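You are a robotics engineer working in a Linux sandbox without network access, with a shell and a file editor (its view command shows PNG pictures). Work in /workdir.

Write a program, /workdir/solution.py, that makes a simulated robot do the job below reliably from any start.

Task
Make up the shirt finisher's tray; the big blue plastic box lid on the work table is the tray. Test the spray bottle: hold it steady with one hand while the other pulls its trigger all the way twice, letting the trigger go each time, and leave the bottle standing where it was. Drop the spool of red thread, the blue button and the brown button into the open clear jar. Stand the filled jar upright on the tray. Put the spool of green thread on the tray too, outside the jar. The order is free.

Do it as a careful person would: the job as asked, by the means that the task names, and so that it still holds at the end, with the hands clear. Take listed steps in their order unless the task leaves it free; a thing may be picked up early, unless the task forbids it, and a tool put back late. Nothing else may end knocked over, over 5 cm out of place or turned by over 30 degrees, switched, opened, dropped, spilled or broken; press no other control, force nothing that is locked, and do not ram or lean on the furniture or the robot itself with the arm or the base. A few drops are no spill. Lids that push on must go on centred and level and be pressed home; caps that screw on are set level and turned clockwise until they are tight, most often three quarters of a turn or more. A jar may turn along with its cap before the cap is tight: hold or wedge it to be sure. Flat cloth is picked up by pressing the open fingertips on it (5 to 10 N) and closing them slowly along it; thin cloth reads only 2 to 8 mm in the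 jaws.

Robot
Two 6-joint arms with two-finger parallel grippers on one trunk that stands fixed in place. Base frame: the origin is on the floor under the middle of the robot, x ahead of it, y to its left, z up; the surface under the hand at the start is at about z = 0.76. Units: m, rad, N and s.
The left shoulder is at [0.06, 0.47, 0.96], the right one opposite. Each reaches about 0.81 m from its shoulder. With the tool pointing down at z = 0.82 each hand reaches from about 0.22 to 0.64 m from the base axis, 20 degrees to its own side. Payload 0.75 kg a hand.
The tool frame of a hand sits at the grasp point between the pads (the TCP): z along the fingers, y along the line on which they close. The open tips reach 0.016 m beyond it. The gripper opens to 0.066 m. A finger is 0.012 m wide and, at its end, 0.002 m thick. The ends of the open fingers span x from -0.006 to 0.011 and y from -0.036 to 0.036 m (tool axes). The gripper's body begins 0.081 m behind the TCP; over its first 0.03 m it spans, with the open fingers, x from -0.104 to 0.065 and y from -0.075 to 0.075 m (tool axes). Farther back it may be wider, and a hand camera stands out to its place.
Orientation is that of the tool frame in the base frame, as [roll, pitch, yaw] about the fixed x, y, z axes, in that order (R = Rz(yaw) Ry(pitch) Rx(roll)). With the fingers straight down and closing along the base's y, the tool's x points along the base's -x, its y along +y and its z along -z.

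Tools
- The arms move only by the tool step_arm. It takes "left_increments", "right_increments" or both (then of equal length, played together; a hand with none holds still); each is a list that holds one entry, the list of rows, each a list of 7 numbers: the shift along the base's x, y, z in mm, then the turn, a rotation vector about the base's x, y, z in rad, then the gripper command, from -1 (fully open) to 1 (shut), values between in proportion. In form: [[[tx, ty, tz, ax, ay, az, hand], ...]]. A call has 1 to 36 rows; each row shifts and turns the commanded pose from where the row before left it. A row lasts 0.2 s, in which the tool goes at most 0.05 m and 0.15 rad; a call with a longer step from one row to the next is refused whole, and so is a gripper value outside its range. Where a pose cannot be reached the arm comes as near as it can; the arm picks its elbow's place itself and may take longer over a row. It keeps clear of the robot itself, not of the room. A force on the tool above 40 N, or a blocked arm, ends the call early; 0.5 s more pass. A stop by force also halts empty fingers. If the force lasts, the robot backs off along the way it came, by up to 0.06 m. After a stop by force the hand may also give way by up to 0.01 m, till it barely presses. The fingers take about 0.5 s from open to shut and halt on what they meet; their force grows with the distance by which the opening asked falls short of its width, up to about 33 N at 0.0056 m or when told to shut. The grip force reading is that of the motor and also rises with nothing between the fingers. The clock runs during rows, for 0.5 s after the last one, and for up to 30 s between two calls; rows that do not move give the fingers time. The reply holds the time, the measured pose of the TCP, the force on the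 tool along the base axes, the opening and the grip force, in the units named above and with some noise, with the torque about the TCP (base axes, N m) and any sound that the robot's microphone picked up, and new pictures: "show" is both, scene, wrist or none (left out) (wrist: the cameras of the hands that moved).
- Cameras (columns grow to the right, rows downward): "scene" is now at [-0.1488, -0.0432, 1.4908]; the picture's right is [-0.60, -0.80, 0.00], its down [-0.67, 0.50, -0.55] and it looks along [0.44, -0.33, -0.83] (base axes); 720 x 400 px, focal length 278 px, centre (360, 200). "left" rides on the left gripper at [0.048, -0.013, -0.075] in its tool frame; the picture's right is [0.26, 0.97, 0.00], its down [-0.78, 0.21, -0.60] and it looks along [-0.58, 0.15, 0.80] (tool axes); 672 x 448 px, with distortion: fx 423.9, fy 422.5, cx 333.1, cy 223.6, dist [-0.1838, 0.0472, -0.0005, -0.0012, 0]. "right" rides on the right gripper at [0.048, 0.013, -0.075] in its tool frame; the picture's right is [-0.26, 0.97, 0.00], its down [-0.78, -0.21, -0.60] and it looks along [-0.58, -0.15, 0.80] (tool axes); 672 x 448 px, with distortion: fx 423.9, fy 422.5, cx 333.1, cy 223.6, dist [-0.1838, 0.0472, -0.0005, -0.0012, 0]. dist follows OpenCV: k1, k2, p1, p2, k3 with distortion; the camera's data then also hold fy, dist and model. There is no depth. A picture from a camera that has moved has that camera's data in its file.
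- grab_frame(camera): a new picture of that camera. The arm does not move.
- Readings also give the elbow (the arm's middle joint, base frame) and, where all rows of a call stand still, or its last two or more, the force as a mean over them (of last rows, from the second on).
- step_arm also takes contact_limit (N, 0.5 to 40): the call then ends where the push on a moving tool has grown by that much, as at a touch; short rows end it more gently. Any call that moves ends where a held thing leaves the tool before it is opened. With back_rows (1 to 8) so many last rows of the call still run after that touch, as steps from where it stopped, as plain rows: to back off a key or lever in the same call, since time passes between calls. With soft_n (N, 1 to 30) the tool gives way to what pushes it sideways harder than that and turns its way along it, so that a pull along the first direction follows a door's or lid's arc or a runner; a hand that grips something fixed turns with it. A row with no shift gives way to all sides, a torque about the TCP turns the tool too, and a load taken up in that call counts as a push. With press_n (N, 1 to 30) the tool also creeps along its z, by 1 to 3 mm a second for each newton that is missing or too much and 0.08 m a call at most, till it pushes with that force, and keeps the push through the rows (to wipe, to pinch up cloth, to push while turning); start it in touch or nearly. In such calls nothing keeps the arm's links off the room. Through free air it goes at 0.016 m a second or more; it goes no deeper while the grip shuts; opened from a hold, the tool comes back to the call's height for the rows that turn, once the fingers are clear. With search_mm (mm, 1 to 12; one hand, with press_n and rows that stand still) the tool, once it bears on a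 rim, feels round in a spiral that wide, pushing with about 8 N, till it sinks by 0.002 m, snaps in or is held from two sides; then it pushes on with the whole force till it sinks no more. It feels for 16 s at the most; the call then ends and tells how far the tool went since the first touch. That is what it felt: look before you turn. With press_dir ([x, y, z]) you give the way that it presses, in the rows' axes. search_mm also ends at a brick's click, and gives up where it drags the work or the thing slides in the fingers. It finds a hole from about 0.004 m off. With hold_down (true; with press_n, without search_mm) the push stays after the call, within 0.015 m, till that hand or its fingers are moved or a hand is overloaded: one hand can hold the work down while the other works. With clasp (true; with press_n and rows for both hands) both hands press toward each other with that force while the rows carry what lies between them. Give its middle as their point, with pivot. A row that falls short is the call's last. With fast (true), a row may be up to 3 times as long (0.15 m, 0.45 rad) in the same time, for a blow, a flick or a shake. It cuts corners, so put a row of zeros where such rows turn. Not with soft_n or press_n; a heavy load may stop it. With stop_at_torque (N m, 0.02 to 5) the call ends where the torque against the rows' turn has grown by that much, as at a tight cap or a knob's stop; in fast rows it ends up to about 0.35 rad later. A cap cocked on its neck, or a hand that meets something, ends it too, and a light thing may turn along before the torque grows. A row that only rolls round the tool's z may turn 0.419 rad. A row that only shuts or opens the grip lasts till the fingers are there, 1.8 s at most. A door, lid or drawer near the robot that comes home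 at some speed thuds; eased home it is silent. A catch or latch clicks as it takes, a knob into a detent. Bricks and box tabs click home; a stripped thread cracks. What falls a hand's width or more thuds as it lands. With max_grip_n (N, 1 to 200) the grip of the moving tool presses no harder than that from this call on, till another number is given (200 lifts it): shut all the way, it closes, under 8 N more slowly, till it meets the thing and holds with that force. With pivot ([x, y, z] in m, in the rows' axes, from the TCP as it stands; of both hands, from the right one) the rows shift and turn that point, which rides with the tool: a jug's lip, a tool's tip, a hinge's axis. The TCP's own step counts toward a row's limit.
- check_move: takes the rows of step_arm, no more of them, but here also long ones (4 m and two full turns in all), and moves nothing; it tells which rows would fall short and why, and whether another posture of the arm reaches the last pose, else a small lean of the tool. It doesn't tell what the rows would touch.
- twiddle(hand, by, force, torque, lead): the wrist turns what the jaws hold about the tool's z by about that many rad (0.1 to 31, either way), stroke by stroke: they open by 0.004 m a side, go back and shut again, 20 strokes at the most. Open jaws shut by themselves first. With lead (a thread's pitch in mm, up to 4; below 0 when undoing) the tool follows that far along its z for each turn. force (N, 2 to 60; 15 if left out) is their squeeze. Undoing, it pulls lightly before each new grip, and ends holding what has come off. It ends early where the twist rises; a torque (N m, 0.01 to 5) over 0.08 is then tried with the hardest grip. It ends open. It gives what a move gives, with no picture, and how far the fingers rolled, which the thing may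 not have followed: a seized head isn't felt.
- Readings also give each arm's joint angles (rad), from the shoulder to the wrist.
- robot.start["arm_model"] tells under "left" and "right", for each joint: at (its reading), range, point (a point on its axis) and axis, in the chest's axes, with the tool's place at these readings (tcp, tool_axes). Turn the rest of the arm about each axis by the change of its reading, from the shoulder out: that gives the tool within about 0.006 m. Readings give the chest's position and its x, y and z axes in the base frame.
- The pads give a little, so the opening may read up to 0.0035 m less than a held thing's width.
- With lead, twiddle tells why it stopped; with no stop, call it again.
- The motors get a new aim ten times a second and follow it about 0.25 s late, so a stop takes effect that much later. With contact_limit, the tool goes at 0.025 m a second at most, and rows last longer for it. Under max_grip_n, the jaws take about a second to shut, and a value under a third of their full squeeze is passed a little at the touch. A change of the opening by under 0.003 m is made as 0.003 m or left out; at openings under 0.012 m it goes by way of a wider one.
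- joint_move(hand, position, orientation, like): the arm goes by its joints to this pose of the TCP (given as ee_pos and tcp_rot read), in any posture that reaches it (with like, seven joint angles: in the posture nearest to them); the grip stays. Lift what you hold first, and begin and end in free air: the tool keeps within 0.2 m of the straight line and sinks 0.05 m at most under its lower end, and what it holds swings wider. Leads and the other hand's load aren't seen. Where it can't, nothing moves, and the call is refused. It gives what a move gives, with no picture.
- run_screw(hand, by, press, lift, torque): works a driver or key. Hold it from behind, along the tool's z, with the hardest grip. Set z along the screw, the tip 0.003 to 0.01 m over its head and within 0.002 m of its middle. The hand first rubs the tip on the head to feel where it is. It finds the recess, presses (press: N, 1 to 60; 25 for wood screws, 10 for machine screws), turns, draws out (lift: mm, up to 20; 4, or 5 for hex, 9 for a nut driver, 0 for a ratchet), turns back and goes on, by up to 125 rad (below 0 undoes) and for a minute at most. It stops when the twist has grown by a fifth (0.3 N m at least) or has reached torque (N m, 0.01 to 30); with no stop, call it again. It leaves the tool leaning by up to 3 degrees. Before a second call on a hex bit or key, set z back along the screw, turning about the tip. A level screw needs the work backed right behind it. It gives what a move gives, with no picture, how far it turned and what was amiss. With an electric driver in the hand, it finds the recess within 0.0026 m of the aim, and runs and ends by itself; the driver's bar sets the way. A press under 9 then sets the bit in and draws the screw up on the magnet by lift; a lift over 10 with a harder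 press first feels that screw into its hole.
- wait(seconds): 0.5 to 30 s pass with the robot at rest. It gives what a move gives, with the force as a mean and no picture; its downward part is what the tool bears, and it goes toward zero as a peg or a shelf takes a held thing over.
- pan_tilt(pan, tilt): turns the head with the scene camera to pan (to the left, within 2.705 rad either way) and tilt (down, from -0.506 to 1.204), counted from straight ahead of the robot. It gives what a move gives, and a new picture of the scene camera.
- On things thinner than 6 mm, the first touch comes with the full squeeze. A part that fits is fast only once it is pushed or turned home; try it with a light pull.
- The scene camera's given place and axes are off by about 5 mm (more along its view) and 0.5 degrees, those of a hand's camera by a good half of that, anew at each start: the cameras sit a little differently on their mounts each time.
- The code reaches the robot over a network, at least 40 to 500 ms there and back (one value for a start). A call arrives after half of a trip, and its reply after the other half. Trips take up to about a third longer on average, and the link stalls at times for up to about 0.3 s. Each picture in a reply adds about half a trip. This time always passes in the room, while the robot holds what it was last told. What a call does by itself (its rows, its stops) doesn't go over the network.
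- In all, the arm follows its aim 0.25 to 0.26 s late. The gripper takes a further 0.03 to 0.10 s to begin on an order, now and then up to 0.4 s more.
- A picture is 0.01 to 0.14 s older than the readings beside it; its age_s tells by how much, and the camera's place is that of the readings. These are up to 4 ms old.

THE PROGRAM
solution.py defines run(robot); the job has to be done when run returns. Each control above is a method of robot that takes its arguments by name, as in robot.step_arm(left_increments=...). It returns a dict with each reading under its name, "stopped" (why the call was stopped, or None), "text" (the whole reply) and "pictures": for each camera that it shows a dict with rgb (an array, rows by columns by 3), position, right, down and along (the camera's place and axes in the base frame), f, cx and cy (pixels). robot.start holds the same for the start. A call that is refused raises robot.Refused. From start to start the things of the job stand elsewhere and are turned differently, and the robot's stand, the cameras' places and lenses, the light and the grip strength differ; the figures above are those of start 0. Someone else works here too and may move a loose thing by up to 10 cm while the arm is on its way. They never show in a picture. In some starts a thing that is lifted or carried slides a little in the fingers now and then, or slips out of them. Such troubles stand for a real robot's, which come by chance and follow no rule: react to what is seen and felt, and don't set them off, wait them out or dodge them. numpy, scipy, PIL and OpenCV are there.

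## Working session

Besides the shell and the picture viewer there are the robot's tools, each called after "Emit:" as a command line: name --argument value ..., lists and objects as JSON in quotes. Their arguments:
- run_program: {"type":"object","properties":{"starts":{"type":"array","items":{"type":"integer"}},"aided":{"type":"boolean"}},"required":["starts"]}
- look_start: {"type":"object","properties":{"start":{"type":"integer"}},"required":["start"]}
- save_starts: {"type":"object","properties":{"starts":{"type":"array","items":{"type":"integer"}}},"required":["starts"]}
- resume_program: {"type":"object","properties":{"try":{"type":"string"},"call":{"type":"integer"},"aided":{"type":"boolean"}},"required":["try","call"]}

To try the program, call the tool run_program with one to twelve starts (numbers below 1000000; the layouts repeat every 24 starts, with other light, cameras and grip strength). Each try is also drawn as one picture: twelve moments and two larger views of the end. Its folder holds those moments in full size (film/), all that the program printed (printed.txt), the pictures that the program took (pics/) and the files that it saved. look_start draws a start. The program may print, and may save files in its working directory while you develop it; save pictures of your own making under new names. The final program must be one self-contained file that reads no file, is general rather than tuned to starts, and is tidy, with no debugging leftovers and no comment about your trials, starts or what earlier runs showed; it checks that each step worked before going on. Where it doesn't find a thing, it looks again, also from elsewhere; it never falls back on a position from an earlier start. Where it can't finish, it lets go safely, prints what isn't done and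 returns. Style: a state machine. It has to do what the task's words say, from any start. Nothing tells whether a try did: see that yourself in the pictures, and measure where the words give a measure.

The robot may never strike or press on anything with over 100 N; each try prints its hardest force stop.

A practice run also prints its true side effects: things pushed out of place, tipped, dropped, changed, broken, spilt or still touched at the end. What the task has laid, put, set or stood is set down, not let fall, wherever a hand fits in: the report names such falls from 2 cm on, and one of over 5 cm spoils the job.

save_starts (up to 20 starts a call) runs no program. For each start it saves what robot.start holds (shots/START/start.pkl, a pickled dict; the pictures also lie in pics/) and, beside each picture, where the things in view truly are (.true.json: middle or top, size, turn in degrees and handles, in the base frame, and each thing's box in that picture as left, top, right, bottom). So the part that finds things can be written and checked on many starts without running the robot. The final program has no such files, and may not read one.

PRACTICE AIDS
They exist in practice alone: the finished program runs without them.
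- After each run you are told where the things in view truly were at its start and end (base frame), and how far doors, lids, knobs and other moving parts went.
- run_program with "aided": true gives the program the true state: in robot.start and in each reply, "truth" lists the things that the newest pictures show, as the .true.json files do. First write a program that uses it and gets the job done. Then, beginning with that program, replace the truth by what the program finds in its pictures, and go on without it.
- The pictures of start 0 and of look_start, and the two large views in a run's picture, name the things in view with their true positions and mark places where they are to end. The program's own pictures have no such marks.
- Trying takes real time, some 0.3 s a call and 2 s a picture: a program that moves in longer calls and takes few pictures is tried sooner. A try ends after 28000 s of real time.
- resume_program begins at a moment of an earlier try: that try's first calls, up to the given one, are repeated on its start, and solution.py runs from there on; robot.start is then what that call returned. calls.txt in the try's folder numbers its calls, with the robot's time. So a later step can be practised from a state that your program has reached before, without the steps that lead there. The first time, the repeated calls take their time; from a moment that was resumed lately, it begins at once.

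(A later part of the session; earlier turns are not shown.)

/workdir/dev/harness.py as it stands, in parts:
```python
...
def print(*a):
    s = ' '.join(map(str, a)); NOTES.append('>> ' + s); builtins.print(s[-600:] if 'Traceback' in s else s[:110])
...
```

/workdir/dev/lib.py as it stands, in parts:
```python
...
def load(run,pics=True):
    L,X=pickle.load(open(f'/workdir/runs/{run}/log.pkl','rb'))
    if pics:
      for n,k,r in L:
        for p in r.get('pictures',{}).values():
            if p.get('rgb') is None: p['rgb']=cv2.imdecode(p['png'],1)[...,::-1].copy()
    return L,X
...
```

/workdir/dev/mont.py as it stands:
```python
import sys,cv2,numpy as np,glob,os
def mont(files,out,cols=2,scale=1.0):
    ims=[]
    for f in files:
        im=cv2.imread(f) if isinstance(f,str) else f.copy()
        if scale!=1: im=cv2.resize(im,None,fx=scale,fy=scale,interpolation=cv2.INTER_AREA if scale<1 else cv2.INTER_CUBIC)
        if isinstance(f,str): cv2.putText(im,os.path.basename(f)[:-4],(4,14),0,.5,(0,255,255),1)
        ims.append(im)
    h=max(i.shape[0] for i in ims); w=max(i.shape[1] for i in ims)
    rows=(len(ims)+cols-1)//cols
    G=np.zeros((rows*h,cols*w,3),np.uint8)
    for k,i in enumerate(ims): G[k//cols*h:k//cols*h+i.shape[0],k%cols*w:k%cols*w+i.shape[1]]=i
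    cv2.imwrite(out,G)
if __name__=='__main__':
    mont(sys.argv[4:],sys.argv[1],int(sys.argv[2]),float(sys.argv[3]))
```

```bash
cd /workdir; sed -n 1,290p dev/p/6_job.py
```

```text
# ---------------------------------------------------------------- the job

FILLING = ("blue button", "brown button", "red spool")
GUARD = 22.0                            # an unexpected touch of this force ends a move near things
RETREAT = 0.07
CARRY_HEIGHT = 0.05
YAWS = np.arange(-12, 12) * np.pi / 12
TRIGGER_SPOT, TRIGGER_STROKE = np.array([0.047, 0.0, 0.192]), 0.015

# How high a thing is gripped, how far the fingertips go past that, the opening on the way in, the force,
# the openings of a good grip, the distances at which the hand stops to look on its way in, and how much
# it matters that the fingers point straight down.
Grip = collections.namedtuple("Grip", "height depth opening force widths stops lean_cost")
GRIPS = {"button": Grip(0.0, 0.0, 0.040, 12, (0.016, 0.025), (0.07, 0.028), 1.2),
         "spool": Grip(0.030, 0.011, 0.052, 15, (0.019, 0.031), (0.07, 0.028), 0.7),
         "jar": Grip(0.119, 0.010, FULL_GAP, 28, (0.039, 0.051), (0.07, 0.028), 0.7),
         "bottle": Grip(0.161, 0.014, FULL_GAP, 24, (0.049, 0.063), (0.14, 0.09, 0.04), 0.0)}


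class Hold:
    """A way for an arm to hold a thing, with the fingers leaning by tilt toward yaw. point is the spot
    of the tool that meets the thing's axis, height above its foot."""

    def __init__(self, thing, arm, tilt):
        self.thing, self.arm, self.tilt, self.grip = thing, arm, tilt, GRIPS[thing.kind]
        self.height, depth = (SPOOL_RADIUS, 0.009) if thing.lying else self.grip[:2]
        self.point = TIP - [0, 0, depth]
        if thing.kind == "button":
            share = 0.6 * np.clip(tilt / 0.5, -1, 1)
            self.point = TIP + [share * TIP_HALF_WIDTH, 0, 0]
            self.height = TIP_HALF_WIDTH * abs(np.sin(tilt)) * (1 - abs(share))
        self.yaw = self.standoff = self.lifted = None

    def tcp(self, foot, axes):
        return foot + self.height * UP - axes @ self.point

    def firm(self):
        return self.grip.widths[0] < self.arm.gap < self.grip.widths[1]

    def in_hand(self):
        """The thing where the hand has it, if that is level."""
        position, axes = self.arm.pose
        turn = rotation_vector(axes @ pointing(self.yaw, self.tilt).T)[2]
        return self.thing.moved(position + axes @ self.point - self.height * UP - self.thing.place, turn)


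class Job(Planner):
    """The state machine. Each state does one step and returns the state that follows."""

    def __init__(self, robot):
        super().__init__(robot)
        self.in_jar, self.set_on_tray, self.pulls = set(), set(), 0
        self.bottle_home = None             # where the bottle belongs, while it stands elsewhere
        self.step, self.hold, self.spots, self.returning = None, None, None, False
        self.setbacks = collections.Counter()

    def run(self):
        state = self.explore
        while state:
            try:
                state = state()
            except Failure as failure:
                print(f"{self.step or 'looking'}: {failure}")
                self.setbacks[self.step] += 1
                state = self.recover if sum(self.setbacks.values()) < 40 else self.give_up

    # ------------------------------------------------------------ knowing where the things are

    def others(self, name):
        carried = [arm.carried for arm in self.arms]
        return [thing for thing in self.things.values() if thing.name not in (name, "tray") and thing not in carried]

    def confirm(self, name, view, span=0.007):
        """Updates a thing's place from a picture. Tells whether it is there; None if the picture leaves that open."""
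        thing, others = self.things[name], self.others(name)
        share = in_sight(thing, view, others)
        if share < 0.3:
            return None
        sight = thing.place + thing.height / 2 * UP - view.position
        steep = -unit(sight)[2] > 0.55
        found = refine(thing, [view], span, others, LEVEL if steep else np.array([UP, unit(np.cross(UP, sight))]))
        found.place[2] = thing.place[2]
        trace("confirm", self, name, view, share, found)
        near = np.linalg.norm(sight) < 0.25
        if convincing(found) or found.edge > (0.55 if near and name == "jar" else 0.8 if near else 1.15):
            if share > 0.45:
                self.things[name] = found
            return True
        return False if share > (0.75 if name == "jar" else 0.45) and found.edge < 0.55 else None

    def watch(self, view, names):
        """Fails if the picture shows that one of these things has left its place."""
        for name in names:
            if self.confirm(name, view, 0.009) is False:
                raise Failure(f"the {name} is no longer where it was")

    def seek(self, name, views, low=WORK_LOW, high=WORK_HIGH):
        found = search(name, views, np.maximum(low, WORK_LOW), np.minimum(high, WORK_HIGH), self.things)
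        if found:
            self.things[name] = found
        trace("seek", self, name, found)
        return found is not None

    def review(self, names):
        """Looks until each of these things has been seen, where it was or anywhere else on the table."""
        wanted, views = [name for name in names if name in self.things], []
        while wanted and len(views) < 5:
            views.append(self.look([self.things[name] for name in wanted], views))
            for name in list(wanted):
                place = self.things[name].place[:2]
                seen = self.confirm(name, views[-1])
                if seen or len(views) > 1 and self.seek(name, views, place - 0.15, place + 0.15):
                    wanted.remove(name)
        wanted += [name for name in names if name not in self.things]
        if wanted:
            views += self.survey(self.arms[0], [(x, y) for x in (0.3, 0.52) for y in (-0.48, -0.25, -0.02)], views)
            for name in wanted:
                if not self.seek(name, views):
                    self.things.pop(name, None)

    def on_tray(self, name):
        return (name in self.set_on_tray and name in self.things and "tray" in self.things
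                and tray_overhang(self.things["tray"], self.things[name].place) < -0.008 - self.things[name].reach)

    def open_steps(self):
        steps = [name for name in FILLING if name not in self.in_jar]
        steps += [name for name in ("jar", "green spool") if not self.on_tray(name)]
        return steps + ["spray test"] * (self.pulls < 2) + ["bottle"] * (self.bottle_home is not None)

    # ------------------------------------------------------------ choosing grasps

    def over_jar(self, hold):
        """Poses that hold a thing in the jar's mouth: joint angles at the hover, TCPs, axes and merits."""
        if hold.thing.kind == "button":
            tilts, height = (-0.6, -0.3, 0, 0.3, 0.6), 0.008
        elif hold.thing.lying:
            tilts, height = [hold.tilt - np.copysign(np.pi / 2, hold.tilt)], 0.015
        else:
            tilts, height = [hold.tilt], hold.height - 0.01
        yaw, tilt, bend = combinations(YAWS, tilts, [1, -1])
        axes = pointing(yaw, tilt)
        tcp = self.things["jar"].place + (JAR_HEIGHT + height) * UP - axes @ hold.point
        q, merit = self.rate(hold.arm, tcp, axes, [0.04 * UP, 0 * UP], bend, hold.grip.opening, ("jar", hold.thing.name))
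        return q[0], tcp, axes, merit - 0.3 * np.abs(tilt) - 2 * np.maximum(np.abs(tilt) - 0.9, 0)

    def over_spots(self, hold, bend, spots, yaws=YAWS):
        """Poses that stand a thing on one of the spots: joint angles above it, TCPs, axes and merits."""
        which, yaw = combinations(np.arange(len(spots)), yaws)
        axes = pointing(yaw, hold.tilt)
        tcp = hold.tcp(spots[which], axes)
        offsets = [0.03 * UP, 0 * UP, -0.5 * RETREAT * axes[..., 2], -RETREAT * axes[..., 2]]
        q, merit = self.rate(hold.arm, tcp, axes, offsets, bend, hold.grip.opening, ("table", "tray", hold.thing.name))
        return q[0], tcp, axes, merit + self.appeal(hold, spots)[which]

    def appeal(self, hold, spots):
        """Near spots are better, and on the tray those toward its middle; the jar leaves the arm's own side free."""
        merit = -2 * np.linalg.norm(spots - hold.thing.place, axis=1)
        if spots[0, 2] > TABLE:
            merit -= 20 * np.maximum(np.linalg.norm(spots - self.things["tray"].place, axis=1) - 0.12, 0)
        return merit + 5 * MIRROR[hold.arm.side] * spots[:, 1] * (hold.thing.kind == "jar")

    def free_spots(self, spots, thing):
        blocks = sum((other.blocks() for other in self.others(thing.name)), [])
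        return spots[distances(spots + 0.003 * UP, blocks) > thing.reach + 0.045]

    def tray_spots(self, thing):
        """Free places on the tray's floor, between its ribs."""
        tray = self.things["tray"]
        x, y = TRAY_HALF - thing.reach - [0.04, 0.018]
        lanes = [lane for lane in (-0.14, -0.087, -0.029, 0.029, 0.087, 0.14) if abs(lane) < y]
        local = np.column_stack(combinations(np.linspace(-x, x, 4), lanes, TRAY_FLOOR))
        return self.free_spots(tray.place + local @ spin(2, tray.yaw).T, thing)

    def grasps(self, thing, tilts, yaws):
        """For each arm, bend of its wrist and tilt: a Hold, the bend, and for all yaws the merits and the
        joint angles at the standoff and at the thing."""
        for arm, bend, tilt in itertools.product(self.arms, (1, -1), tilts):
            hold, axes = Hold(thing, arm, tilt), pointing(yaws, tilt)
            offsets = [-share * hold.grip.stops[0] * axes[..., 2] for share in (1, 0.6, 0.3, 0)] + [0.035 * UP]
            q, merit = self.rate(arm, hold.tcp(thing.place, axes), axes, offsets, bend, hold.grip.opening,
                                 ("table", "tray", thing.name) if thing.place[2] > TABLE else ("table", thing.name))
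            if np.isfinite(merit).any():
                yield hold, bend, merit - 0.15 * self.effort(arm, q[0]), q[0], q[3]

    def best_hold(self, thing, spots):
        """The grasp that serves best for taking the thing to one of the spots, or into the jar; or None."""
        if spots is not None and not len(spots):
            return None
        tilts = np.radians([70, 80, -70, -80] if thing.kind == "bottle" else np.arange(-56, 57, 8))
        yaws = thing.yaw + np.array([0, np.pi]) if thing.lying else YAWS
        best, best_merit = None, -np.inf
        for hold, bend, merit, standoffs, _ in self.grasps(thing, tilts, yaws):
            merit -= 0.25 * (hold.arm.side == "left") + GRIPS[thing.kind].lean_cost * max(-hold.tilt, 1.8 * hold.tilt)
            if spots is None:
                merit += self.over_jar(hold)[-1].max()
            elif thing.kind == "bottle":
                merit += self.over_spots(hold, bend, spots, yaws)[-1].reshape(len(spots), -1).max(0)
            else:
                merit += self.over_spots(hold, bend, spots)[-1].max()
            merit += 0.15 * self.setbacks[self.step] * self.random.normal(size=len(merit))     # to vary what has failed
            k = merit.argmax()
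            if merit[k] > best_merit:
                best, best_merit = hold, merit[k]
                hold.yaw, hold.standoff = yaws[k], standoffs[k]
        trace("hold", self, best, best_merit)
        return best

    def trigger_push(self, arm, partner):
        """The best way for the arm's shut fingertips to push the trigger: its merit and the joint angles at its standoff."""
        bottle = self.things["bottle"]
        swerve, tilt, roll, bend = combinations(np.radians(np.arange(-40, 41, 10)), np.radians([55, 65, 75, 85]),
                                                [-np.pi / 2, np.pi / 2], [1, -1])
        axes = pointing(bottle.yaw + np.pi + swerve, tilt) @ spin(2, roll)
        ahead = heading(bottle.yaw)
        tcp = bottle.place + spin(2, bottle.yaw) @ TRIGGER_SPOT - axes @ TIP
        offsets = [0.012 * ahead - 0.05 * axes[..., 2], 0.012 * ahead, -(TRIGGER_STROKE + 0.004) * ahead]
        q, merit = self.rate(arm, tcp, axes, offsets, bend, 0.0, ("bottle",), partner)
        merit = merit - 1.5 * np.abs(swerve) - np.abs(tilt - np.pi / 2)
        return merit.max(), q[0, merit.argmax()]

    def spray_hold(self):
        """The best grasp of the bottle's side that leaves the trigger to the other hand, or None."""
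        bottle = self.things["bottle"]
        turns = np.radians([sign * angle for sign in (-1, 1) for angle in (60, 75, 90, 105, 120)])
        tilts = np.radians([65, 75, 85, -65, -75, -85])
        options = []
        for hold, _, merit, standoffs, postures in self.grasps(bottle, tilts, bottle.yaw + turns):
            merit -= 1.5 * np.abs(np.abs(turns) - np.pi / 2) + np.abs(abs(hold.tilt) - np.pi / 2)
            k = merit.argmax()
            hold.yaw, hold.standoff = bottle.yaw + turns[k], standoffs[k]
            options.append((merit[k] + self.trigger_push(hold.arm.partner, (postures[k], FULL_GAP))[0], hold))
        merit, hold = max(options, key=lambda option: option[0], default=(-np.inf, None))
        trace("hold", self, hold, merit)
        return hold if merit > -np.inf else None

    def plan(self, step):
        """The grasp for a step, or None, and the spots on which the thing may then be set down."""
        if step == "spray test":
            return self.spray_hold(), None
        if step not in self.things:
            return None, None
        thing = self.things[step]
        spots = None if step in FILLING else self.bottle_home[None] if step == "bottle" else self.tray_spots(thing)
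        return self.best_hold(thing, spots), spots

    def plan_room(self, step):
        """The same for moving the bottle to the nearest places on the table at which the step can be done."""
        bottle, blocks, serving = self.things["bottle"], self.obstacles(), []
        shifts = np.column_stack(combinations(np.arange(-0.12, 0.09, 0.04), np.arange(-0.2, 0.21, 0.04), 0.0))
        spots = self.free_spots(bottle.place + shifts[np.argsort(np.linalg.norm(shifts, axis=1))], bottle)
        spots = spots[(distances(spots + 0.01 * UP, blocks["tray"] + blocks["laundry"]) > 0.048) & (spots[:, 0] > 0.27)]
        for spot in spots:
            self.things["bottle"] = Thing("bottle", spot, bottle.yaw)
            if len(serving) < 4 and self.plan(step)[0]:
                serving.append(spot)
        self.things["bottle"] = bottle
        return self.best_hold(bottle, np.array(serving)), np.array(serving)

    # ------------------------------------------------------------ handling things

    def guarded(self, arm, position, axes=None):
        if arm.slide(position, axes, 0.005, contact_limit=GUARD):
            raise Failure(f"the {arm.side} hand touched something on its way")

    def grasp(self, hold):
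        """Goes to the thing, stopping to look at it on the way, and shuts the fingers on it."""
        arm, name, stops = hold.arm, hold.thing.name, hold.grip.stops
        axes = pointing(hold.yaw, hold.tilt)
        hover = 0.006 * UP * (hold.thing.kind == "button")
        self.park(arm.partner)
        arm.open(hold.grip.opening)
        self.travel(arm, hold.standoff)
        for distance, nearer in zip(stops, stops[1:] + (0.0,)):
            view = arm.photograph()
            seen = self.confirm(name, view, 0.009 if distance == stops[0] else 0.005)
            if seen is False or seen is None and distance == stops[0]:
                raise Failure("it is no longer where it was")
            self.watch(view, {"jar", "bottle"} - {name})
            hold.thing = self.things[name]
            tcp = hold.tcp(hold.thing.place, axes) + hover
            if np.linalg.norm(np.cross(tcp - arm.pose[0], axes[:, 2])) > 0.005:
                arm.slide(tcp - distance * axes[:, 2], axes)
            self.guarded(arm, tcp - nearer * axes[:, 2], axes)
            arm.settle(0.002)
        if hover.any():
            arm.touch_down()
        trace("at", self, arm, tcp - hover)
        arm.shut(hold.grip.force)
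        trace("shut", self, arm, tcp - hover)
```

```bash
cd /workdir; sed -n 290,560p dev/p/6_job.py
```

```text
        trace("shut", self, arm, tcp - hover)
        if not hold.firm():
            raise Failure(f"the fingers did not get hold of it (opening {arm.gap:.3f} m)")

    def check_hold(self, hold, view=None):
        """Makes sure by feel, and by a picture if one is given, that the thing still sits in the fingers as it should."""
        if not hold.firm():
            raise Failure("it has slipped out of the fingers")
        _, axes = hold.arm.pose
        if view and hold.thing.kind != "button" and abs(axes[2, 2] + np.cos(hold.tilt)) < 0.05:
            due, views = hold.in_hand(), [view.unmasked()]
            near = refine(due, views, 0.004)
            far = refine(near, views, 0.026, plane=np.array([UP, unit(np.cross(UP, axes[:, 1]))]))
            trace("in hand", self, due, near)
            trace("in hand", self, due, far)
            if far.edge > max(near.edge + 0.25, 0.75) and np.linalg.norm(far.place - due.place) > 0.009:
                raise Failure("it has slid in the fingers")

    def let_go(self, arm):
        """Opens the fingers gently and draws them back."""
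        arm.open(min(arm.gap + 0.022, FULL_GAP), 3)
        position, axes = forward(arm.side, arm.target)
        for length in (RETREAT, 0.6 * RETREAT, 0.3 * RETREAT):
            goal = position - length * axes[:, 2] + 0.004 * UP
            if reachable(arm.solve(between(position, goal, 8), axes)).all():
                arm.slide(goal)
                break

    def squeeze(self, holder, arm, tcp, axes, ahead):
        """Pushes the trigger to its stop while the holder pushes back, then lets it go. Returns how deep it went."""
        home, resting = holder.q, holder.pose[0]
        states, depths = [[(arm.target, arm.bias), (holder.target, holder.bias)]], [(tcp - arm.pose[0]) @ ahead]
        while len(states) < 30 and depths[-1] < TRIGGER_STROKE + 0.012:
            if depths[-1] > 0.6 * TRIGGER_STROKE and len(depths) > 4 and depths[-1] - depths[-5] < 0.0015:
                break
            q = arm.solve(tcp - (max(depths) + 0.005) * ahead, axes)
            if not reachable(q):
                break
            states.append([(q, arm.bias + 0.5 * (arm.target - arm.q)), (holder.target, holder.bias + 0.8 * (home - holder.q))])
            move_together([arm, holder], states[-1:] * 2)
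            depths.append((tcp - arm.pose[0] + holder.pose[0] - resting) @ ahead)
            trace("push", self, arm, tcp, ahead, depths[-1], resting)
            if arm.force @ ahead > 33:
                break
        holder.photograph()
        move_together([arm, holder], states[::-1])
        trace("push", self, arm, tcp, ahead, 0, resting)
        return depths[-1]

    # ------------------------------------------------------------ the states

    def explore(self):
        """Photographs the table with both hands, calibrates the arms and finds the things."""
        right, left = self.arms
        self.things = {}
        views = self.survey(right, [(0.55, -0.35), (0.55, -0.08), (0.4, -0.2)])
        x, y = next(iter(colour_peaks("tray", views, WORK_LOW, WORK_HIGH, 1)), (0.6, -0.2, 0))[:2]
        views += self.survey(right, [(x, y)] + [(0.33, y + side) for side in (-0.17, -0.1, -0.04, 0.02, 0.08, 0.14)], views)
        views += self.survey(left, [(0.5, y + 0.1)] + [(0.35, y + side) for side in (-0.03, 0.03, 0.08, 0.12, 0.16, 0.2)])
        matches = match_features(views)
        if calibrate(self.arms, views, matches) < 120:
            raise Failure("the pictures do not agree")
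        for name in NAMES:
            self.seek(name, views)
        calibrate(self.arms, views, matches, landmarks(list(self.things.values()), views))
        self.things = {name: refine(thing, views, 0.008, self.others(name)) for name, thing in self.things.items()}
        trace("explored", self)
        return self.choose

    def choose(self):
        """Looks over the table and picks the next step that can be done."""
        self.step = self.hold = None
        self.review([name for name in NAMES if name not in self.in_jar])
        if "unknown" in self.obstacles():
            raise Failure("not found: " + ", ".join(name for name in NAMES if name not in {*self.things, *self.in_jar}))
        steps = [step for step in self.open_steps() if self.setbacks[step] < 7]
        for self.step in steps:
            self.hold, self.spots = self.plan(self.step)
            if self.hold:
                return self.steady_bottle if self.step == "spray test" else self.pick_up
        for self.step in steps:
            self.setbacks[self.step] += 1
            self.hold, self.spots = self.plan_room(self.step)
            if self.hold:
                return self.pick_up
        self.step = None
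        if steps:
            raise Failure("no way found to do: " + ", ".join(steps))
        return self.finish

    def pick_up(self):
        hold, arm = self.hold, self.hold.arm
        self.grasp(hold)
        position, axes = arm.pose
        arm.carried, self.returning = hold.thing, False
        arm.load = (np.vstack([corners[::4] for corners, _ in hold.thing.parts()]) - position) @ axes
        self.set_on_tray.discard(hold.thing.name)
        if hold.thing.kind == "bottle" and self.bottle_home is None:
            self.bottle_home = hold.thing.place
        lifted = position + (0.015 if hold.thing.kind == "bottle" else CARRY_HEIGHT) * UP
        hold.lifted = arm.solve(lifted, axes)
        arm.slide(lifted, step=0.006)
        self.check_hold(hold, None if hold.thing.kind == "button" else arm.photograph())
        return self.drop_in_jar if self.spots is None else self.set_down

    def drop_in_jar(self):
        hold, arm, name = self.hold, self.hold.arm, self.hold.thing.name
        q, tcp, axes, merit = self.over_jar(hold)
        best = (merit - 0.3 * self.effort(arm, q)).argmax()
        if not np.isfinite(merit[best]):
            raise Failure("the jar's mouth is out of reach")
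        offset = tcp[best] - self.things["jar"].place
        self.travel(arm, q[best])
        view = arm.photograph()
        self.check_hold(hold, view)
        seen = self.confirm("jar", view, 0.005)
        if seen is None:
            asides = tcp[best] + 0.045 * UP + np.array([[0.045], [-0.045]]) * axes[best][:, 1]
            postures = arm.solve(asides, axes[best])
            room = np.where(reachable(postures), self.clearance(arm, np.nan_to_num(postures)), 0)
            if room.max() > 0.01:
                arm.slide(asides[room.argmax()], axes[best])
                seen = self.confirm("jar", arm.photograph(), 0.005)
                arm.slide(tcp[best] + 0.04 * UP, axes[best])
        if not seen:
            raise Failure("the jar is no longer where it was")
        tcp = self.things["jar"].place + offset
        arm.slide(tcp + 0.02 * UP, axes[best], 0.005)
        arm.settle()
        self.guarded(arm, tcp, axes[best])
        arm.settle(0.002)
        self.check_hold(hold)
        trace("at", self, arm, tcp)
        del self.things[name]
        arm.open(arm.gap + 0.014, 3)
        arm.slide(tcp + 0.04 * UP)
        arm.open()
        return self.check_jar

    def check_jar(self):
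        """Looks into the jar for what was dropped and, failing that, makes sure that it has not ended beside it."""
        name, jar = self.hold.thing.name, self.things["jar"]
        self.in_jar.add(name)
        views = []
        for distance, slant in [((0.21, 0.27), (0.12, 0.22))] * 2 + [((0.3, 0.45), (0.2, 0.7))] * 3:
            views.append(self.look([jar], views, distance, slant))
            found = search(name, views[-1:], jar.place[:2] - 0.03, jar.place[:2] + 0.03, {})
            trace("seek", self, name, found)
            if len(views) < 3 and found and np.linalg.norm((found.place - jar.place)[:2]) < jar.reach:
                return self.choose
        found = search(name, views, jar.place[:2] - 0.18, jar.place[:2] + 0.18, self.things)
        trace("seek", self, name, found)
        if found and np.linalg.norm((found.place - jar.place)[:2]) > jar.reach + 0.008:
            self.things[name] = found
            self.in_jar.remove(name)
            raise Failure("it has missed the jar")
        return self.choose

    def set_down(self):
        hold, arm, name = self.hold, self.hold.arm, self.hold.thing.name
        yaws = np.array([hold.yaw]) if name == "bottle" or self.returning else YAWS
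        q, tcp, axes, merit = self.over_spots(hold, np.sign(arm.q[4]), self.spots, yaws)
        merit = np.zeros(1) if self.returning else merit - 0.2 * self.effort(arm, q)
        some = np.argsort(-merit)[:min(40, np.isfinite(merit).sum())]
        best = some[self.carry(arm, tcp[some], axes[some], -merit[some], hold.tilt)]
        self.check_hold(hold)
        if not self.returning and name != "bottle":
            self.watch(arm.photograph(), ["tray"])
        arm.touch_down()
        trace("at", self, arm, tcp[best])
        self.check_hold(hold)
        self.things[name] = hold.in_hand()
        self.things[name].place[2] = self.spots[0, 2]
        self.let_go(arm)
        if self.spots[0, 2] > TABLE:
            self.set_on_tray.add(name)
        if name == "bottle" and np.linalg.norm(self.things[name].place - self.bottle_home) < 0.015:
            self.bottle_home = None
        return self.choose

    def put_back(self):
        """Takes a thing back to where it was picked up."""
        self.returning = True
        if self.spots is None:
            self.travel(self.hold.arm, self.hold.lifted)
        self.spots = self.hold.thing.place[None]
        return self.set_down

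    def steady_bottle(self):
        """One hand takes hold of the bottle and the other comes up to the trigger."""
        holder, arm = self.hold.arm, self.hold.arm.partner
        self.grasp(self.hold)
        merit, standoff = self.trigger_push(arm, (holder.q, holder.gap))
        if not np.isfinite(merit):
            raise Failure("the trigger is out of reach")
        arm.open(0.0)
        self.travel(arm, standoff)
        return self.pull_trigger

    def pull_trigger(self):
        holder, arm, bottle = self.hold.arm, self.hold.arm.partner, self.things["bottle"]
        standoff, axes = forward(arm.side, arm.target)
        ahead = heading(bottle.yaw)
        sprayer = refine(Thing("sprayer", bottle.place, bottle.yaw), [arm.photograph()], 0.012,
                         plane=np.array([UP, np.cross(UP, ahead)]))
        trace("in hand", self, bottle, sprayer)
        if not convincing(sprayer):
            raise Failure("the trigger is not where it should be")
        if self.pulls == 2:
            return self.leave_bottle
        tcp = sprayer.place + spin(2, bottle.yaw) @ TRIGGER_SPOT - axes @ TIP
        self.guarded(arm, tcp + 0.01 * ahead, axes)
        arm.settle()
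        depth = self.squeeze(holder, arm, tcp, axes, ahead)
        arm.slide(standoff, axes)
        self.check_hold(self.hold)
        if not 0.6 * TRIGGER_STROKE < depth < TRIGGER_STROKE + 0.012:
            raise Failure("the trigger did not go to its stop")
        self.pulls += 1
        return self.pull_trigger

    def leave_bottle(self):
        holder, arm = self.hold.arm, self.hold.arm.partner
        self.park(arm)
        arm.open()
        self.let_go(holder)
        return self.choose

    def recover(self):
        """Puts back what a hand still holds, and draws the hands back from what they are near."""
        hold = self.hold
        if hold and hold.arm.carried:
            if hold.firm() and not self.returning:
                return self.put_back
            if hold.firm():
                hold.arm.touch_down()
            self.things[hold.thing.name] = hold.in_hand()
            self.things[hold.thing.name].place[2] = TABLE
            self.let_go(hold.arm)
        for arm in (hold.arm.partner, hold.arm) if hold else self.arms:
            if self.clearance(arm, arm.q) < 0.5 * MARGIN:
                self.let_go(arm)
            arm.open()
        if self.setbacks[None] > 3:
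            return self.finish
        return self.choose if self.things else self.explore

    def finish(self):
        for arm in sorted(self.arms, key=lambda arm: arm.pose[0][2], reverse=True):
            self.park(arm)
        return self.report

    def give_up(self):
        for arm in self.arms:
            with contextlib.suppress(Failure):
                if arm.carried:
                    arm.touch_down()
                self.let_go(arm)
        return self.report

    def report(self):
        print("Not done: " + ", ".join(self.open_steps()) if self.open_steps() else "The job is done.")


def run(robot):
    Job(robot).run()
```

```bash
cd /workdir; cat dev/trace.py dev/harness.py dev/only_spray.py dev/lib.py dev/t27.py dev/ed.py; cat dev/pv.py
```

```text
def trace(what, job, *a):
    r = job.arms[0].robot; n = len(getattr(r, 'log', [])) - 1; mm = lambda v: (np.asarray(v) * 1000).round(1)
    out = None
    if what == "confirm":
        name, view, share, f = a; out = 'confirm %s %s sh%.2f e%.2f c%.2f %s' % (name, view.arm.side[0], share, f.edge, f.colour, mm(f.place - job.things[name].place)[:2])
    elif what == 'seek':
        name, f = a; out = 'seek %s ' % name + ('%s %.0f %s e%.2f c%.2f s%.1f' % (mm(f.place), np.degrees(f.yaw), 'lying' * f.lying, f.edge, f.colour, f.shown) if f else 'None')
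    elif what == 'hold':
        h, m = a; out = 'hold %s %.2f' % (h and '%s %s %.0f %.0f %s' % (h.thing.name, h.arm.side, np.degrees(h.yaw), np.degrees(h.tilt), h.standoff.round(2)), m)
    elif what in ('at', 'shut'):
        arm, tcp = a; out = '%s err %s F %s gap %s' % (what, mm(arm.pose[0] - tcp), arm.force, arm.gap)
    elif what == 'in hand':
        d, f = a; out = 'inhand %s %s e%.2f c%.2f s%.2f' % (f.name, mm(f.place - d.place), f.edge, f.colour, f.shown)
    elif what == 'push':
        arm, tcp, ahead, d, rest = a; h = arm.partner
        ang = [t.get('now') for t in r.log[-1][2].get('truth', []) if t['name'] == 'spray trigger'] if hasattr(r, 'log') else ''
        out = 'push %s side %s dz %s holder %s F %.1f %.1f |%.0f| gap %s lead %s %s' % (mm(d), mm((arm.pose[0] - tcp) @ np.cross(UP, ahead)), mm((arm.pose[0] - tcp)[2]), mm((rest - h.pose[0]) @ ahead), arm.force @ ahead, h.force @ ahead, np.linalg.norm(h.force), h.gap, mm((h.sent[0] - forward(h.side, h.reading)[0]) @ ahead), ang)
    elif what == 'explored':
        out = 'explored ' + ' | '.join('%s %s' % (np.degrees(arm.errors[:6]).round(1), mm(arm.errors[6:9])) for arm in job.arms)
    note(n, out)
    if hasattr(r, 'extra') and what in ('confirm', 'explored', 'hold', 'seek'): r.extra.append((what, n, {k: (t.place, t.yaw, t.lying) for k, t in job.things.items()}, [arm.errors for arm in job.arms]))
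def note(n, out):
    print(n, out)

# ---- development harness
import builtins, pickle, time, traceback
np.set_printoptions(precision=4, suppress=True, linewidth=170)
NOTES = []
def note(n, out): NOTES.append(f'{n} {out}')
def print(*a):
    s = ' '.join(map(str, a)); NOTES.append('>> ' + s); builtins.print(s[-600:] if 'Traceback' in s else s[:110])
class Logged:
    def __init__(s, robot):
        s._r = robot; s.start = robot.start; s.Refused = robot.Refused; s.log = [('start', {}, robot.start)]; s.extra = []
    def __getattr__(s, name):
        f = getattr(s._r, name)
        def g(**kw):
            r = f(**kw); s.log.append((name, kw, r))
            if r.get('stopped'): note(len(s.log) - 1, 'STOPPED ' + r['stopped'][:170])
            return r
        return g
    def save(s):
        open('notes.txt', 'w').write('\n'.join(NOTES) + '\n')
        for n, k, r in s.log:
            for p in r.get('pictures', {}).values():
                if isinstance(p.get('rgb'), np.ndarray): p['png'] = cv2.imencode('.webp', p['rgb'][..., ::-1], [cv2.IMWRITE_WEBP_QUALITY, 101])[1]; p['rgb'] = None
        pickle.dump((s.log, s.extra), open('log.pkl', 'wb'))
_follow = Arm.follow
def _logged_follow(self, path, **o):
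    r = _follow(self, path, **o)
    if len(path) and hasattr(self.robot, 'extra'):
        self.robot.extra.append(('follow', len(self.robot.log) - 1, self.side, self.target.copy(), self.q.copy(), self.drift.copy(), self.bias.copy(), self.sent, self.errors.copy(), o))
    return r
Arm.follow = _logged_follow
_run = run
def run(robot):
    robot = Logged(robot); t = time.process_time()
    try: _run(robot)
    except Exception: print(traceback.format_exc())
    finally:
        print('cpu', round(time.process_time() - t)); robot.save()

Job.open_steps = lambda self: ["spray test"] * (self.pulls < 2) + ["bottle"] * (self.bottle_home is not None)
import pickle,sys,glob,json,os,time
for _f in sorted(glob.glob('/workdir/dev/p/*.py')): exec(compile(open(_f).read(),_f,'exec'))
np.set_printoptions(precision=4, suppress=True, linewidth=170)
from mont import mont
exec(open('/workdir/dev/trace.py').read())
def load(run,pics=True):
    L,X=pickle.load(open(f'/workdir/runs/{run}/log.pkl','rb'))
    if pics:
      for n,k,r in L:
        for p in r.get('pictures',{}).values():
            if p.get('rgb') is None: p['rgb']=cv2.imdecode(p['png'],1)[...,::-1].copy()
    return L,X
class Stub:
    Refused=Exception
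    def __init__(s,L): s.start=L[0][2]
def replay(run,upto=None):
    L,X=load(run); P=Planner(Stub(L)); V=[]
    for i,(n,k,r) in enumerate(L[:upto]):
        if 'left_ee_pos' in r:
            for a in P.arms: a.read(r)
        if n=='grab_frame' and k['camera']!='scene':
            a=P.arms[k['camera']=='left']; v=View(r['pictures'][k['camera']],a); v.i=i; V.append(v)
    return P,V,L,X
def truth(s):
    T={}
    for c in ['scene','right','left']:
        for t in json.load(open(f'/workdir/shots/{s%24}/pics/000_{c}.true.json'))['things']: T[(t['name'],tuple(t['centre']))]=t
    return list(T.values())
def shade(v):
    im=v.rgb[...,::-1].copy(); c,_=cv2.findContours(v.free,cv2.RETR_LIST,cv2.CHAIN_APPROX_SIMPLE); cv2.drawContours(im,c,-1,(0,255,0),1); return im
def true_things(s):
    T={}
    for t in truth(s):
        p=np.r_[t['centre'][:2],TABLE]
        if t['name']=='spray bottle': T['bottle']=Thing('bottle',p,np.arctan2(-.469,-.883))
        if t['name']=='pin jar': T['jar']=Thing('jar',p)
        if t['name']=='box lid': T['tray']=Thing('tray',p,np.radians(t['yaw']+90))
        if t['name'] in('button','thread spool'): T.setdefault(t['name'],[]).append(p)
    return T
def true_views(run):
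    import geo
    from geo import Cam
    sys.modules['__main__'].Cam=Cam
    C=pickle.load(open(f'/workdir/dev/{run}_true.pkl','rb')); L=pickle.load(open(f'/workdir/runs/{run}/log.pkl','rb')); P=Planner(Stub(L)); V=[]
    for c in C:
        if c.sd[:3].max()>.002: continue
        a=P.arms[c.side=='left']; a.reading=c.q; a.partner=None
        v=View(L[c.i][2]['pictures'][c.side],a); v.position,v.axes=c.p2,c.R2; v.i=c.i; V.append(v)
    return V
def crop(v,t,others=(),size=330,pad=14,draw=True):
    px=v.project(np.vstack([c for c,_ in t.parts()])); c=(px.min(0)+px.max(0))/2; h=(px.max(0)-px.min(0)).max()/2+pad; k=size/2/h
    M=np.array([[k,0,size/2-k*c[0]],[0,k,size/2-k*c[1]]]); im=cv2.warpAffine(v.rgb[...,::-1],M,(size,size),flags=cv2.INTER_CUBIC)
    if draw:
        for p in v.project(outline(t,v,others)[0])@M[:,:2].T+M[:,2]: cv2.circle(im,(int(round(p[0])),int(round(p[1]))),1,(0,255,0),-1)
    return im
def sight(v,t):
    s=agreement(t,v,np.zeros((1,4)))[0,0]; n=len(outline(t,v)[0]); return s/max(n,1)

def replay_cal(run):
    """views with the calibration and things that the program had at the time"""
    P,V,L,X=replay(run); S=[x for x in X if x[0] in('confirm','explored','hold')]
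    for a,e in zip(P.arms,S[-1][3]): a.errors=e
    def things_at(i):
        s=[x for x in S if x[1]<=i] or S[:1]; return {k:Thing(k,*v) for k,v in s[-1][2].items()}
    for v in V: v.renew()
    return P,{v.i:v for v in V},L,X,things_at
import sys; sys.path.insert(0,'/workdir/dev')
from lib import *
run=sys.argv[1]; L,X=load(run,False); P=Planner(Stub(load(run)[0]))
for i in range(int(sys.argv[2]),int(sys.argv[3]),int(sys.argv[4])):
    n,k,r=L[i]; T={t['name']:t for t in r.get('truth',[])}
    if 'spray bottle' not in T or 'left_ee_pos' not in r: continue
    b=T['spray bottle']; [a.read(r) for a in P.arms]; R,Lf=P.arms
    print(i,b['centre'],b['yaw'],b.get('tilt'),T.get('spray trigger',{}).get('now'),'| L',(Lf.pose[0]*1000).round(),np.degrees(yaw_of(Lf.pose[1])).round(1),Lf.force.round(),r['left_grasp_force'],'| R',(R.pose[0]*1000).round(),R.force.round())
print(T.get('spray trigger'))
def sub(f,a,b):
    f=f if '/' in f or f.endswith('.py') else '/workdir/dev/p/'+{'1':'1_base','2':'2_arm','3':'3_view','4':'4_things','5':'5_plan','6':'6_job'}[f]+'.py'
    s=open(f).read(); assert s.count(a)==1,(f,s.count(a),a); open(f,'w').write(s.replace(a,b))
import sys; sys.path.insert(0,'/workdir/dev')
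from lib import *
run=sys.argv[1]; cols=int(sys.argv[2]); sc=float(sys.argv[3]); idx=[int(x) for x in sys.argv[4:]]
L,X=load(run,False); ims=[]
for i in idx:
    for c,p in L[i][2]['pictures'].items():
        im=cv2.imdecode(p['png'],1); cv2.putText(im,f'{i} {c}',(5,25),0,.9,(0,255,255),2); ims.append(im)
mont(ims,'/workdir/dev/m.png',cols,sc)
```

```bash
cd /workdir; for s in 0 2 4 19; do echo == $s; python3 - <<E
import sys; sys.path.insert(0,'dev')
from lib import *
L,X=load('012_start$s',False)
for i,(n,k,r) in enumerate(L):
    if n=='grab_frame' and i>45:
        T={t['name']:t for t in r.get('truth',[])}
        print(i,k['camera'][0],T.get('spray trigger',{}).get('now'),end=' | ')
print()
E
done; cut -c1-170 runs/012_start19/notes.txt | grep -v '^[0-9]* push' | sed -n 8,90p
```

```text
== 0
47 l -0.0 | 51 r -0.0 | 53 r -0.0 | 60 l -0.0 | 63 l -0.0 | 65 l -0.0 | 73 r -0.0 | 95 l 18.7 | 98 r -0.0 | 123 l 19.0 | 126 r -0.0 | 141 r -0.0 | 143 r -0.0 | 
== 2
47 l -0.0 | 50 l -0.0 | 52 l -0.0 | 58 l -0.0 | 60 l -0.0 | 62 l -0.0 | 70 r -0.0 | 97 l 20.0 | 100 r -0.0 | 122 l 16.2 | 125 r -0.0 | 140 r -0.0 | 142 r -0.0 | 
== 4
47 l -0.0 | 51 r -0.0 | 53 r -0.0 | 59 l -0.0 | 61 l -0.0 | 63 l -0.0 | 71 r -0.0 | 98 l 20.0 | 101 r -0.0 | 115 r -0.0 | 118 r -0.0 | 124 l -0.0 | 126 l -0.0 | 128 l -0.0 | 133 r -0.0 | 162 l 20.0 | 165 r -0.0 | 176 r -0.0 | 178 r -0.0 | 180 r -0.0 | 
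== 19
46 l -0.0 | 50 r -0.0 | 52 r -0.0 | 57 r -0.0 | 60 r -0.0 | 62 r -0.0 | 67 r -0.0 | 79 r -0.0 | 81 r -0.0 | 83 r -0.0 | 86 r -0.0 | 92 r -0.0 | 94 r -0.0 | 96 r -0.0 | 100 r -0.0 | 104 r -0.0 | 106 r -0.0 | 111 r -0.0 | 121 r -0.0 | 123 r -0.0 | 126 r -0.0 | 132 r -0.0 | 134 r -0.0 | 136 r -0.0 | 140 r -0.0 | 142 r -0.0 | 144 r -0.0 | 148 r -0.0 | 158 r -0.0 | 160 r -0.0 | 164 r -0.0 | 168 r -0.0 | 170 r -0.0 | 175 r -0.0 | 187 r -0.0 | 189 r -0.0 | 195 l -0.0 | 197 l -0.0 | 199 l -0.0 | 207 r -0.0 | 233 l 13.2 | 236 r -0.0 | 257 l 11.7 | 260 r -0.0 | 278 r -0.0 | 280 r -0.0 | 283 r -0.0 | 286 r -0.0 | 288 r -0.0 | 292 r -0.0 | 302 r -0.0 | 304 r -0.0 | 
46 explored [-0.   0.2 -0.6  0.8 -1.5 -1.5] [ 2.7 -0.7 -5.3] | [ 1.9 -0.   0.  -4.1 -0.2 -0.3] [ 3.2 -3.1  1.5]
50 confirm bottle r sh0.93 e1.49 c0.50 [-1.2 -0.8]
50 confirm jar r sh1.00 e1.34 c0.00 [ 0.8 -0.4]
50 confirm red spool r sh1.00 e1.35 c0.22 [-1.9  1.3]
50 confirm green spool r sh1.00 e1.71 c0.53 [-0.8  0.2]
50 confirm blue button r sh1.00 e1.37 c0.15 [0.2 0. ]
50 confirm brown button r sh1.00 e1.33 c0.10 [ 0.2 -0.6]
52 confirm tray r sh0.47 e2.14 c0.77 [-0.6 -0.6]
52 hold bottle right 118 65 [-0.12  0.63  1.28  0.91  1.93 -2.17] -inf
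52 hold bottle left 283 75 [-0.92  0.58  1.58 -2.18  0.5   2.35] 0.74
52 hold bottle left 283 75 [-0.86  0.49  1.73  0.95 -0.58 -0.73] 1.94
52 hold bottle left 268 75 [-0.77  0.56  1.61  1.35 -0.81 -0.98] 2.21
52 hold bottle left 268 75 [-0.84  0.49  1.75  1.24 -0.78 -0.88] 2.01
52 hold bottle right -45 70 [ 1.28  0.51  1.59 -1.01  1.78  2.25] 3.73
57 confirm bottle r sh0.75 e1.28 c0.78 [0.8 0.7]
57 confirm jar r sh0.64 e0.50 c0.00 [-0.2 -0.1]
60 confirm bottle r sh0.78 e1.41 c0.65 [-0.2 -0.2]
60 confirm jar r sh0.67 e0.87 c0.00 [0.5 0.1]
62 confirm bottle r sh0.77 e1.43 c0.50 [0.1 0.1]
62 confirm jar r sh0.71 e0.98 c0.00 [-0.5 -0.1]
64 at err [ 1.1 -1.   0.7] F [-0.1 -1.7  5.1] gap 0.0661
65 shut err [ 1.2 -1.3  0.8] F [1.28 2.7  5.01] gap 0.0574
67 inhand bottle [3.4 1.4 0. ] e0.74 c0.40 s0.59
67 inhand bottle [3.  1.7 0.2] e0.83 c0.38 s0.71
70 at err [-0.5  0.6  0.7] F [ -6.62 -10.06   7.54] gap 0.0574
79 confirm jar r sh1.00 e1.22 c0.00 [-0.7 -0.2]
79 confirm red spool r sh1.00 e1.14 c0.18 [ 0.4 -0.8]
79 confirm green spool r sh1.00 e1.72 c0.49 [ 1.  -0.4]
79 confirm blue button r sh1.00 e1.29 c0.12 [ 0.4 -0.2]
79 confirm brown button r sh1.00 e1.46 c0.05 [ 0.4 -0.2]
81 seek tray None
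81 confirm bottle r sh0.71 e1.46 c0.45 [-8.9 -1.2]
83 confirm tray r sh0.35 e2.06 c0.77 [ 0.4 -0.4]
83 hold bottle right 126 65 [ 0.    0.7   1.14  0.93  1.98 -2.12] -inf
83 hold bottle right -60 -70 [-0.05  0.68  1.3   0.99  1.91  0.95] 3.76
86 confirm bottle r sh0.33 e1.29 c0.87 [ 0.5 -1. ]
87 STOPPED stopped in row 5 (right hand): the force on the tool changed by as much as was asked; the commanded pose now lies on the row's line, as far along as the tool g
>> bottle: the right hand touched something on its way
92 confirm jar r sh1.00 e1.68 c0.00 [-0.6 -0.2]
92 confirm red spool r sh1.00 e1.21 c0.07 [ 0.4 -0.4]
92 confirm green spool r sh1.00 e1.70 c0.50 [-0.4 -0.4]
92 confirm blue button r sh1.00 e1.25 c0.09 [-0.8 -0.2]
92 confirm brown button r sh1.00 e1.17 c0.00 [-0.6  1.2]
94 seek tray None
94 confirm bottle r sh0.76 e1.40 c0.53 [-0.2 -0.2]
96 confirm tray r sh0.46 e2.12 c0.77 [ 0.2 -0.6]
96 hold bottle right 126 65 [ 0.    0.7   1.14  0.93  1.98 -2.12] -inf
96 hold bottle right 105 70 [-0.13  0.45  1.7   1.06  1.69 -2.25] 3.91
100 confirm bottle r sh0.68 e1.46 c0.58 [0.4 0.1]
104 confirm bottle r sh0.60 e1.52 c0.53 [-0.4 -0.1]
106 confirm bottle r sh0.51 e1.29 c0.34 [-0.7 -0.1]
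108 at err [-0.3  1.1  0.2] F [ 4.5 -1.1  4.3] gap 0.0638
109 shut err [-0.1  1.2  0.4] F [-2.98 -1.13  5.63] gap 0.058
111 inhand bottle [-0.3  5.7  0. ] e0.65 c0.27 s0.68
111 inhand bottle [-0.5  6.3  0.1] e0.65 c0.29 s0.67
112 STOPPED stopped in row 4 (right hand): the held thing left the tool; the commanded pose is now the measured one
>> bottle: the right arm stopped in row 4 (right hand): the held thing left the tool; the commanded pose is now the measured one
121 confirm tray r sh0.62 e2.30 c0.75 [ 1.4 -0.4]
121 confirm bottle r sh0.73 e0.65 c0.12 [-10.  10.]
121 confirm jar r sh1.00 e1.59 c0.00 [0.8 0.4]
121 confirm red spool r sh1.00 e1.43 c0.10 [1.2 0.2]
121 confirm green spool r sh0.77 e1.73 c0.54 [0.4 0.4]
121 confirm blue button r sh1.00 e1.24 c0.13 [0.5 0.3]
121 confirm brown button r sh1.00 e1.54 c0.01 [ 0.6 -1.7]
123 confirm bottle r sh1.00 e0.54 c0.06 [ 0.  -5.4]
123 seek bottle [ 409.8 -240.5  760. ] 207  e1.39 c0.48 s1.3
123 hold bottle right 117 65 [-0.09  0.58  1.37  0.93  1.87 -2.18] -inf
123 hold bottle right -60 -70 [-0.1   0.69  1.28  0.97  1.95  0.93] 3.99
126 confirm bottle r sh0.34 e1.49 c0.85 [ 0.5 -0.7]
127 STOPPED stopped in row 5 (right hand): the force on the tool changed by as much as was asked; the commanded pose now lies on the row's line, as far along as the tool 
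>> bottle: the right hand touched something on its way
132 confirm jar r sh1.00 e1.60 c0.00 [-1.2 -0.8]
132 confirm red spool r sh1.00 e1.23 c0.52 [-2.5  2. ]
132 confirm green spool r sh1.00 e1.90 c0.58 [-0.8  0.4]
132 confirm blue button r sh1.00 e1.86 c0.69 [-0.8 -0.2]
132 confirm brown button r sh1.00 e1.85 c0.44 [-0.8  0.2]
134 seek tray None
134 confirm bottle r sh0.65 e1.74 c0.34 [ 0.  -1.6]
136 confirm tray r sh0.52 e2.18 c0.86 [-0.8  0.6]
136 hold bottle right 118 65 [-0.09  0.6   1.34  0.92  1.89 -2.17] -inf
136 hold bottle right 90 70 [-0.26  0.25  2.02  1.14  1.53 -2.31] 4.53
140 confirm bottle r sh0.66 e1.60 c0.58 [0. 0.]
142 confirm bottle r sh0.62 e1.38 c0.51 [-0.7  0. ]
```

```bash
cd /workdir; python3 dev/pv.py 012_start2 2 1 97 122; python3 - <<E
import sys; sys.path.insert(0,'dev')
from lib import *
L,X=load('012_start2',False)
T={t['name']:t for t in L[97][2].get('truth',[])}
print(T['spray trigger']); print(T['spray bottle'])
E
```

```text
{'name': 'spray trigger', 'centre': [0.391, -0.067, 0.971], 'handles': [[0.39, -0.068, 0.959]], 'moves': 'turns', 'axis': [0.46, -0.89, 0.01], 'pivot': [0.389, -0.068, 0.998], 'now': 20.0, 'shut_open': [0.0, 20.0]}
{'name': 'spray bottle', 'centre': [0.411, -0.058, 0.862], 'size': [0.07, 0.068, 0.2], 'yaw': 179.0, 'tilt': 5, 'foot_top_z': [0.759, 0.965]}
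```

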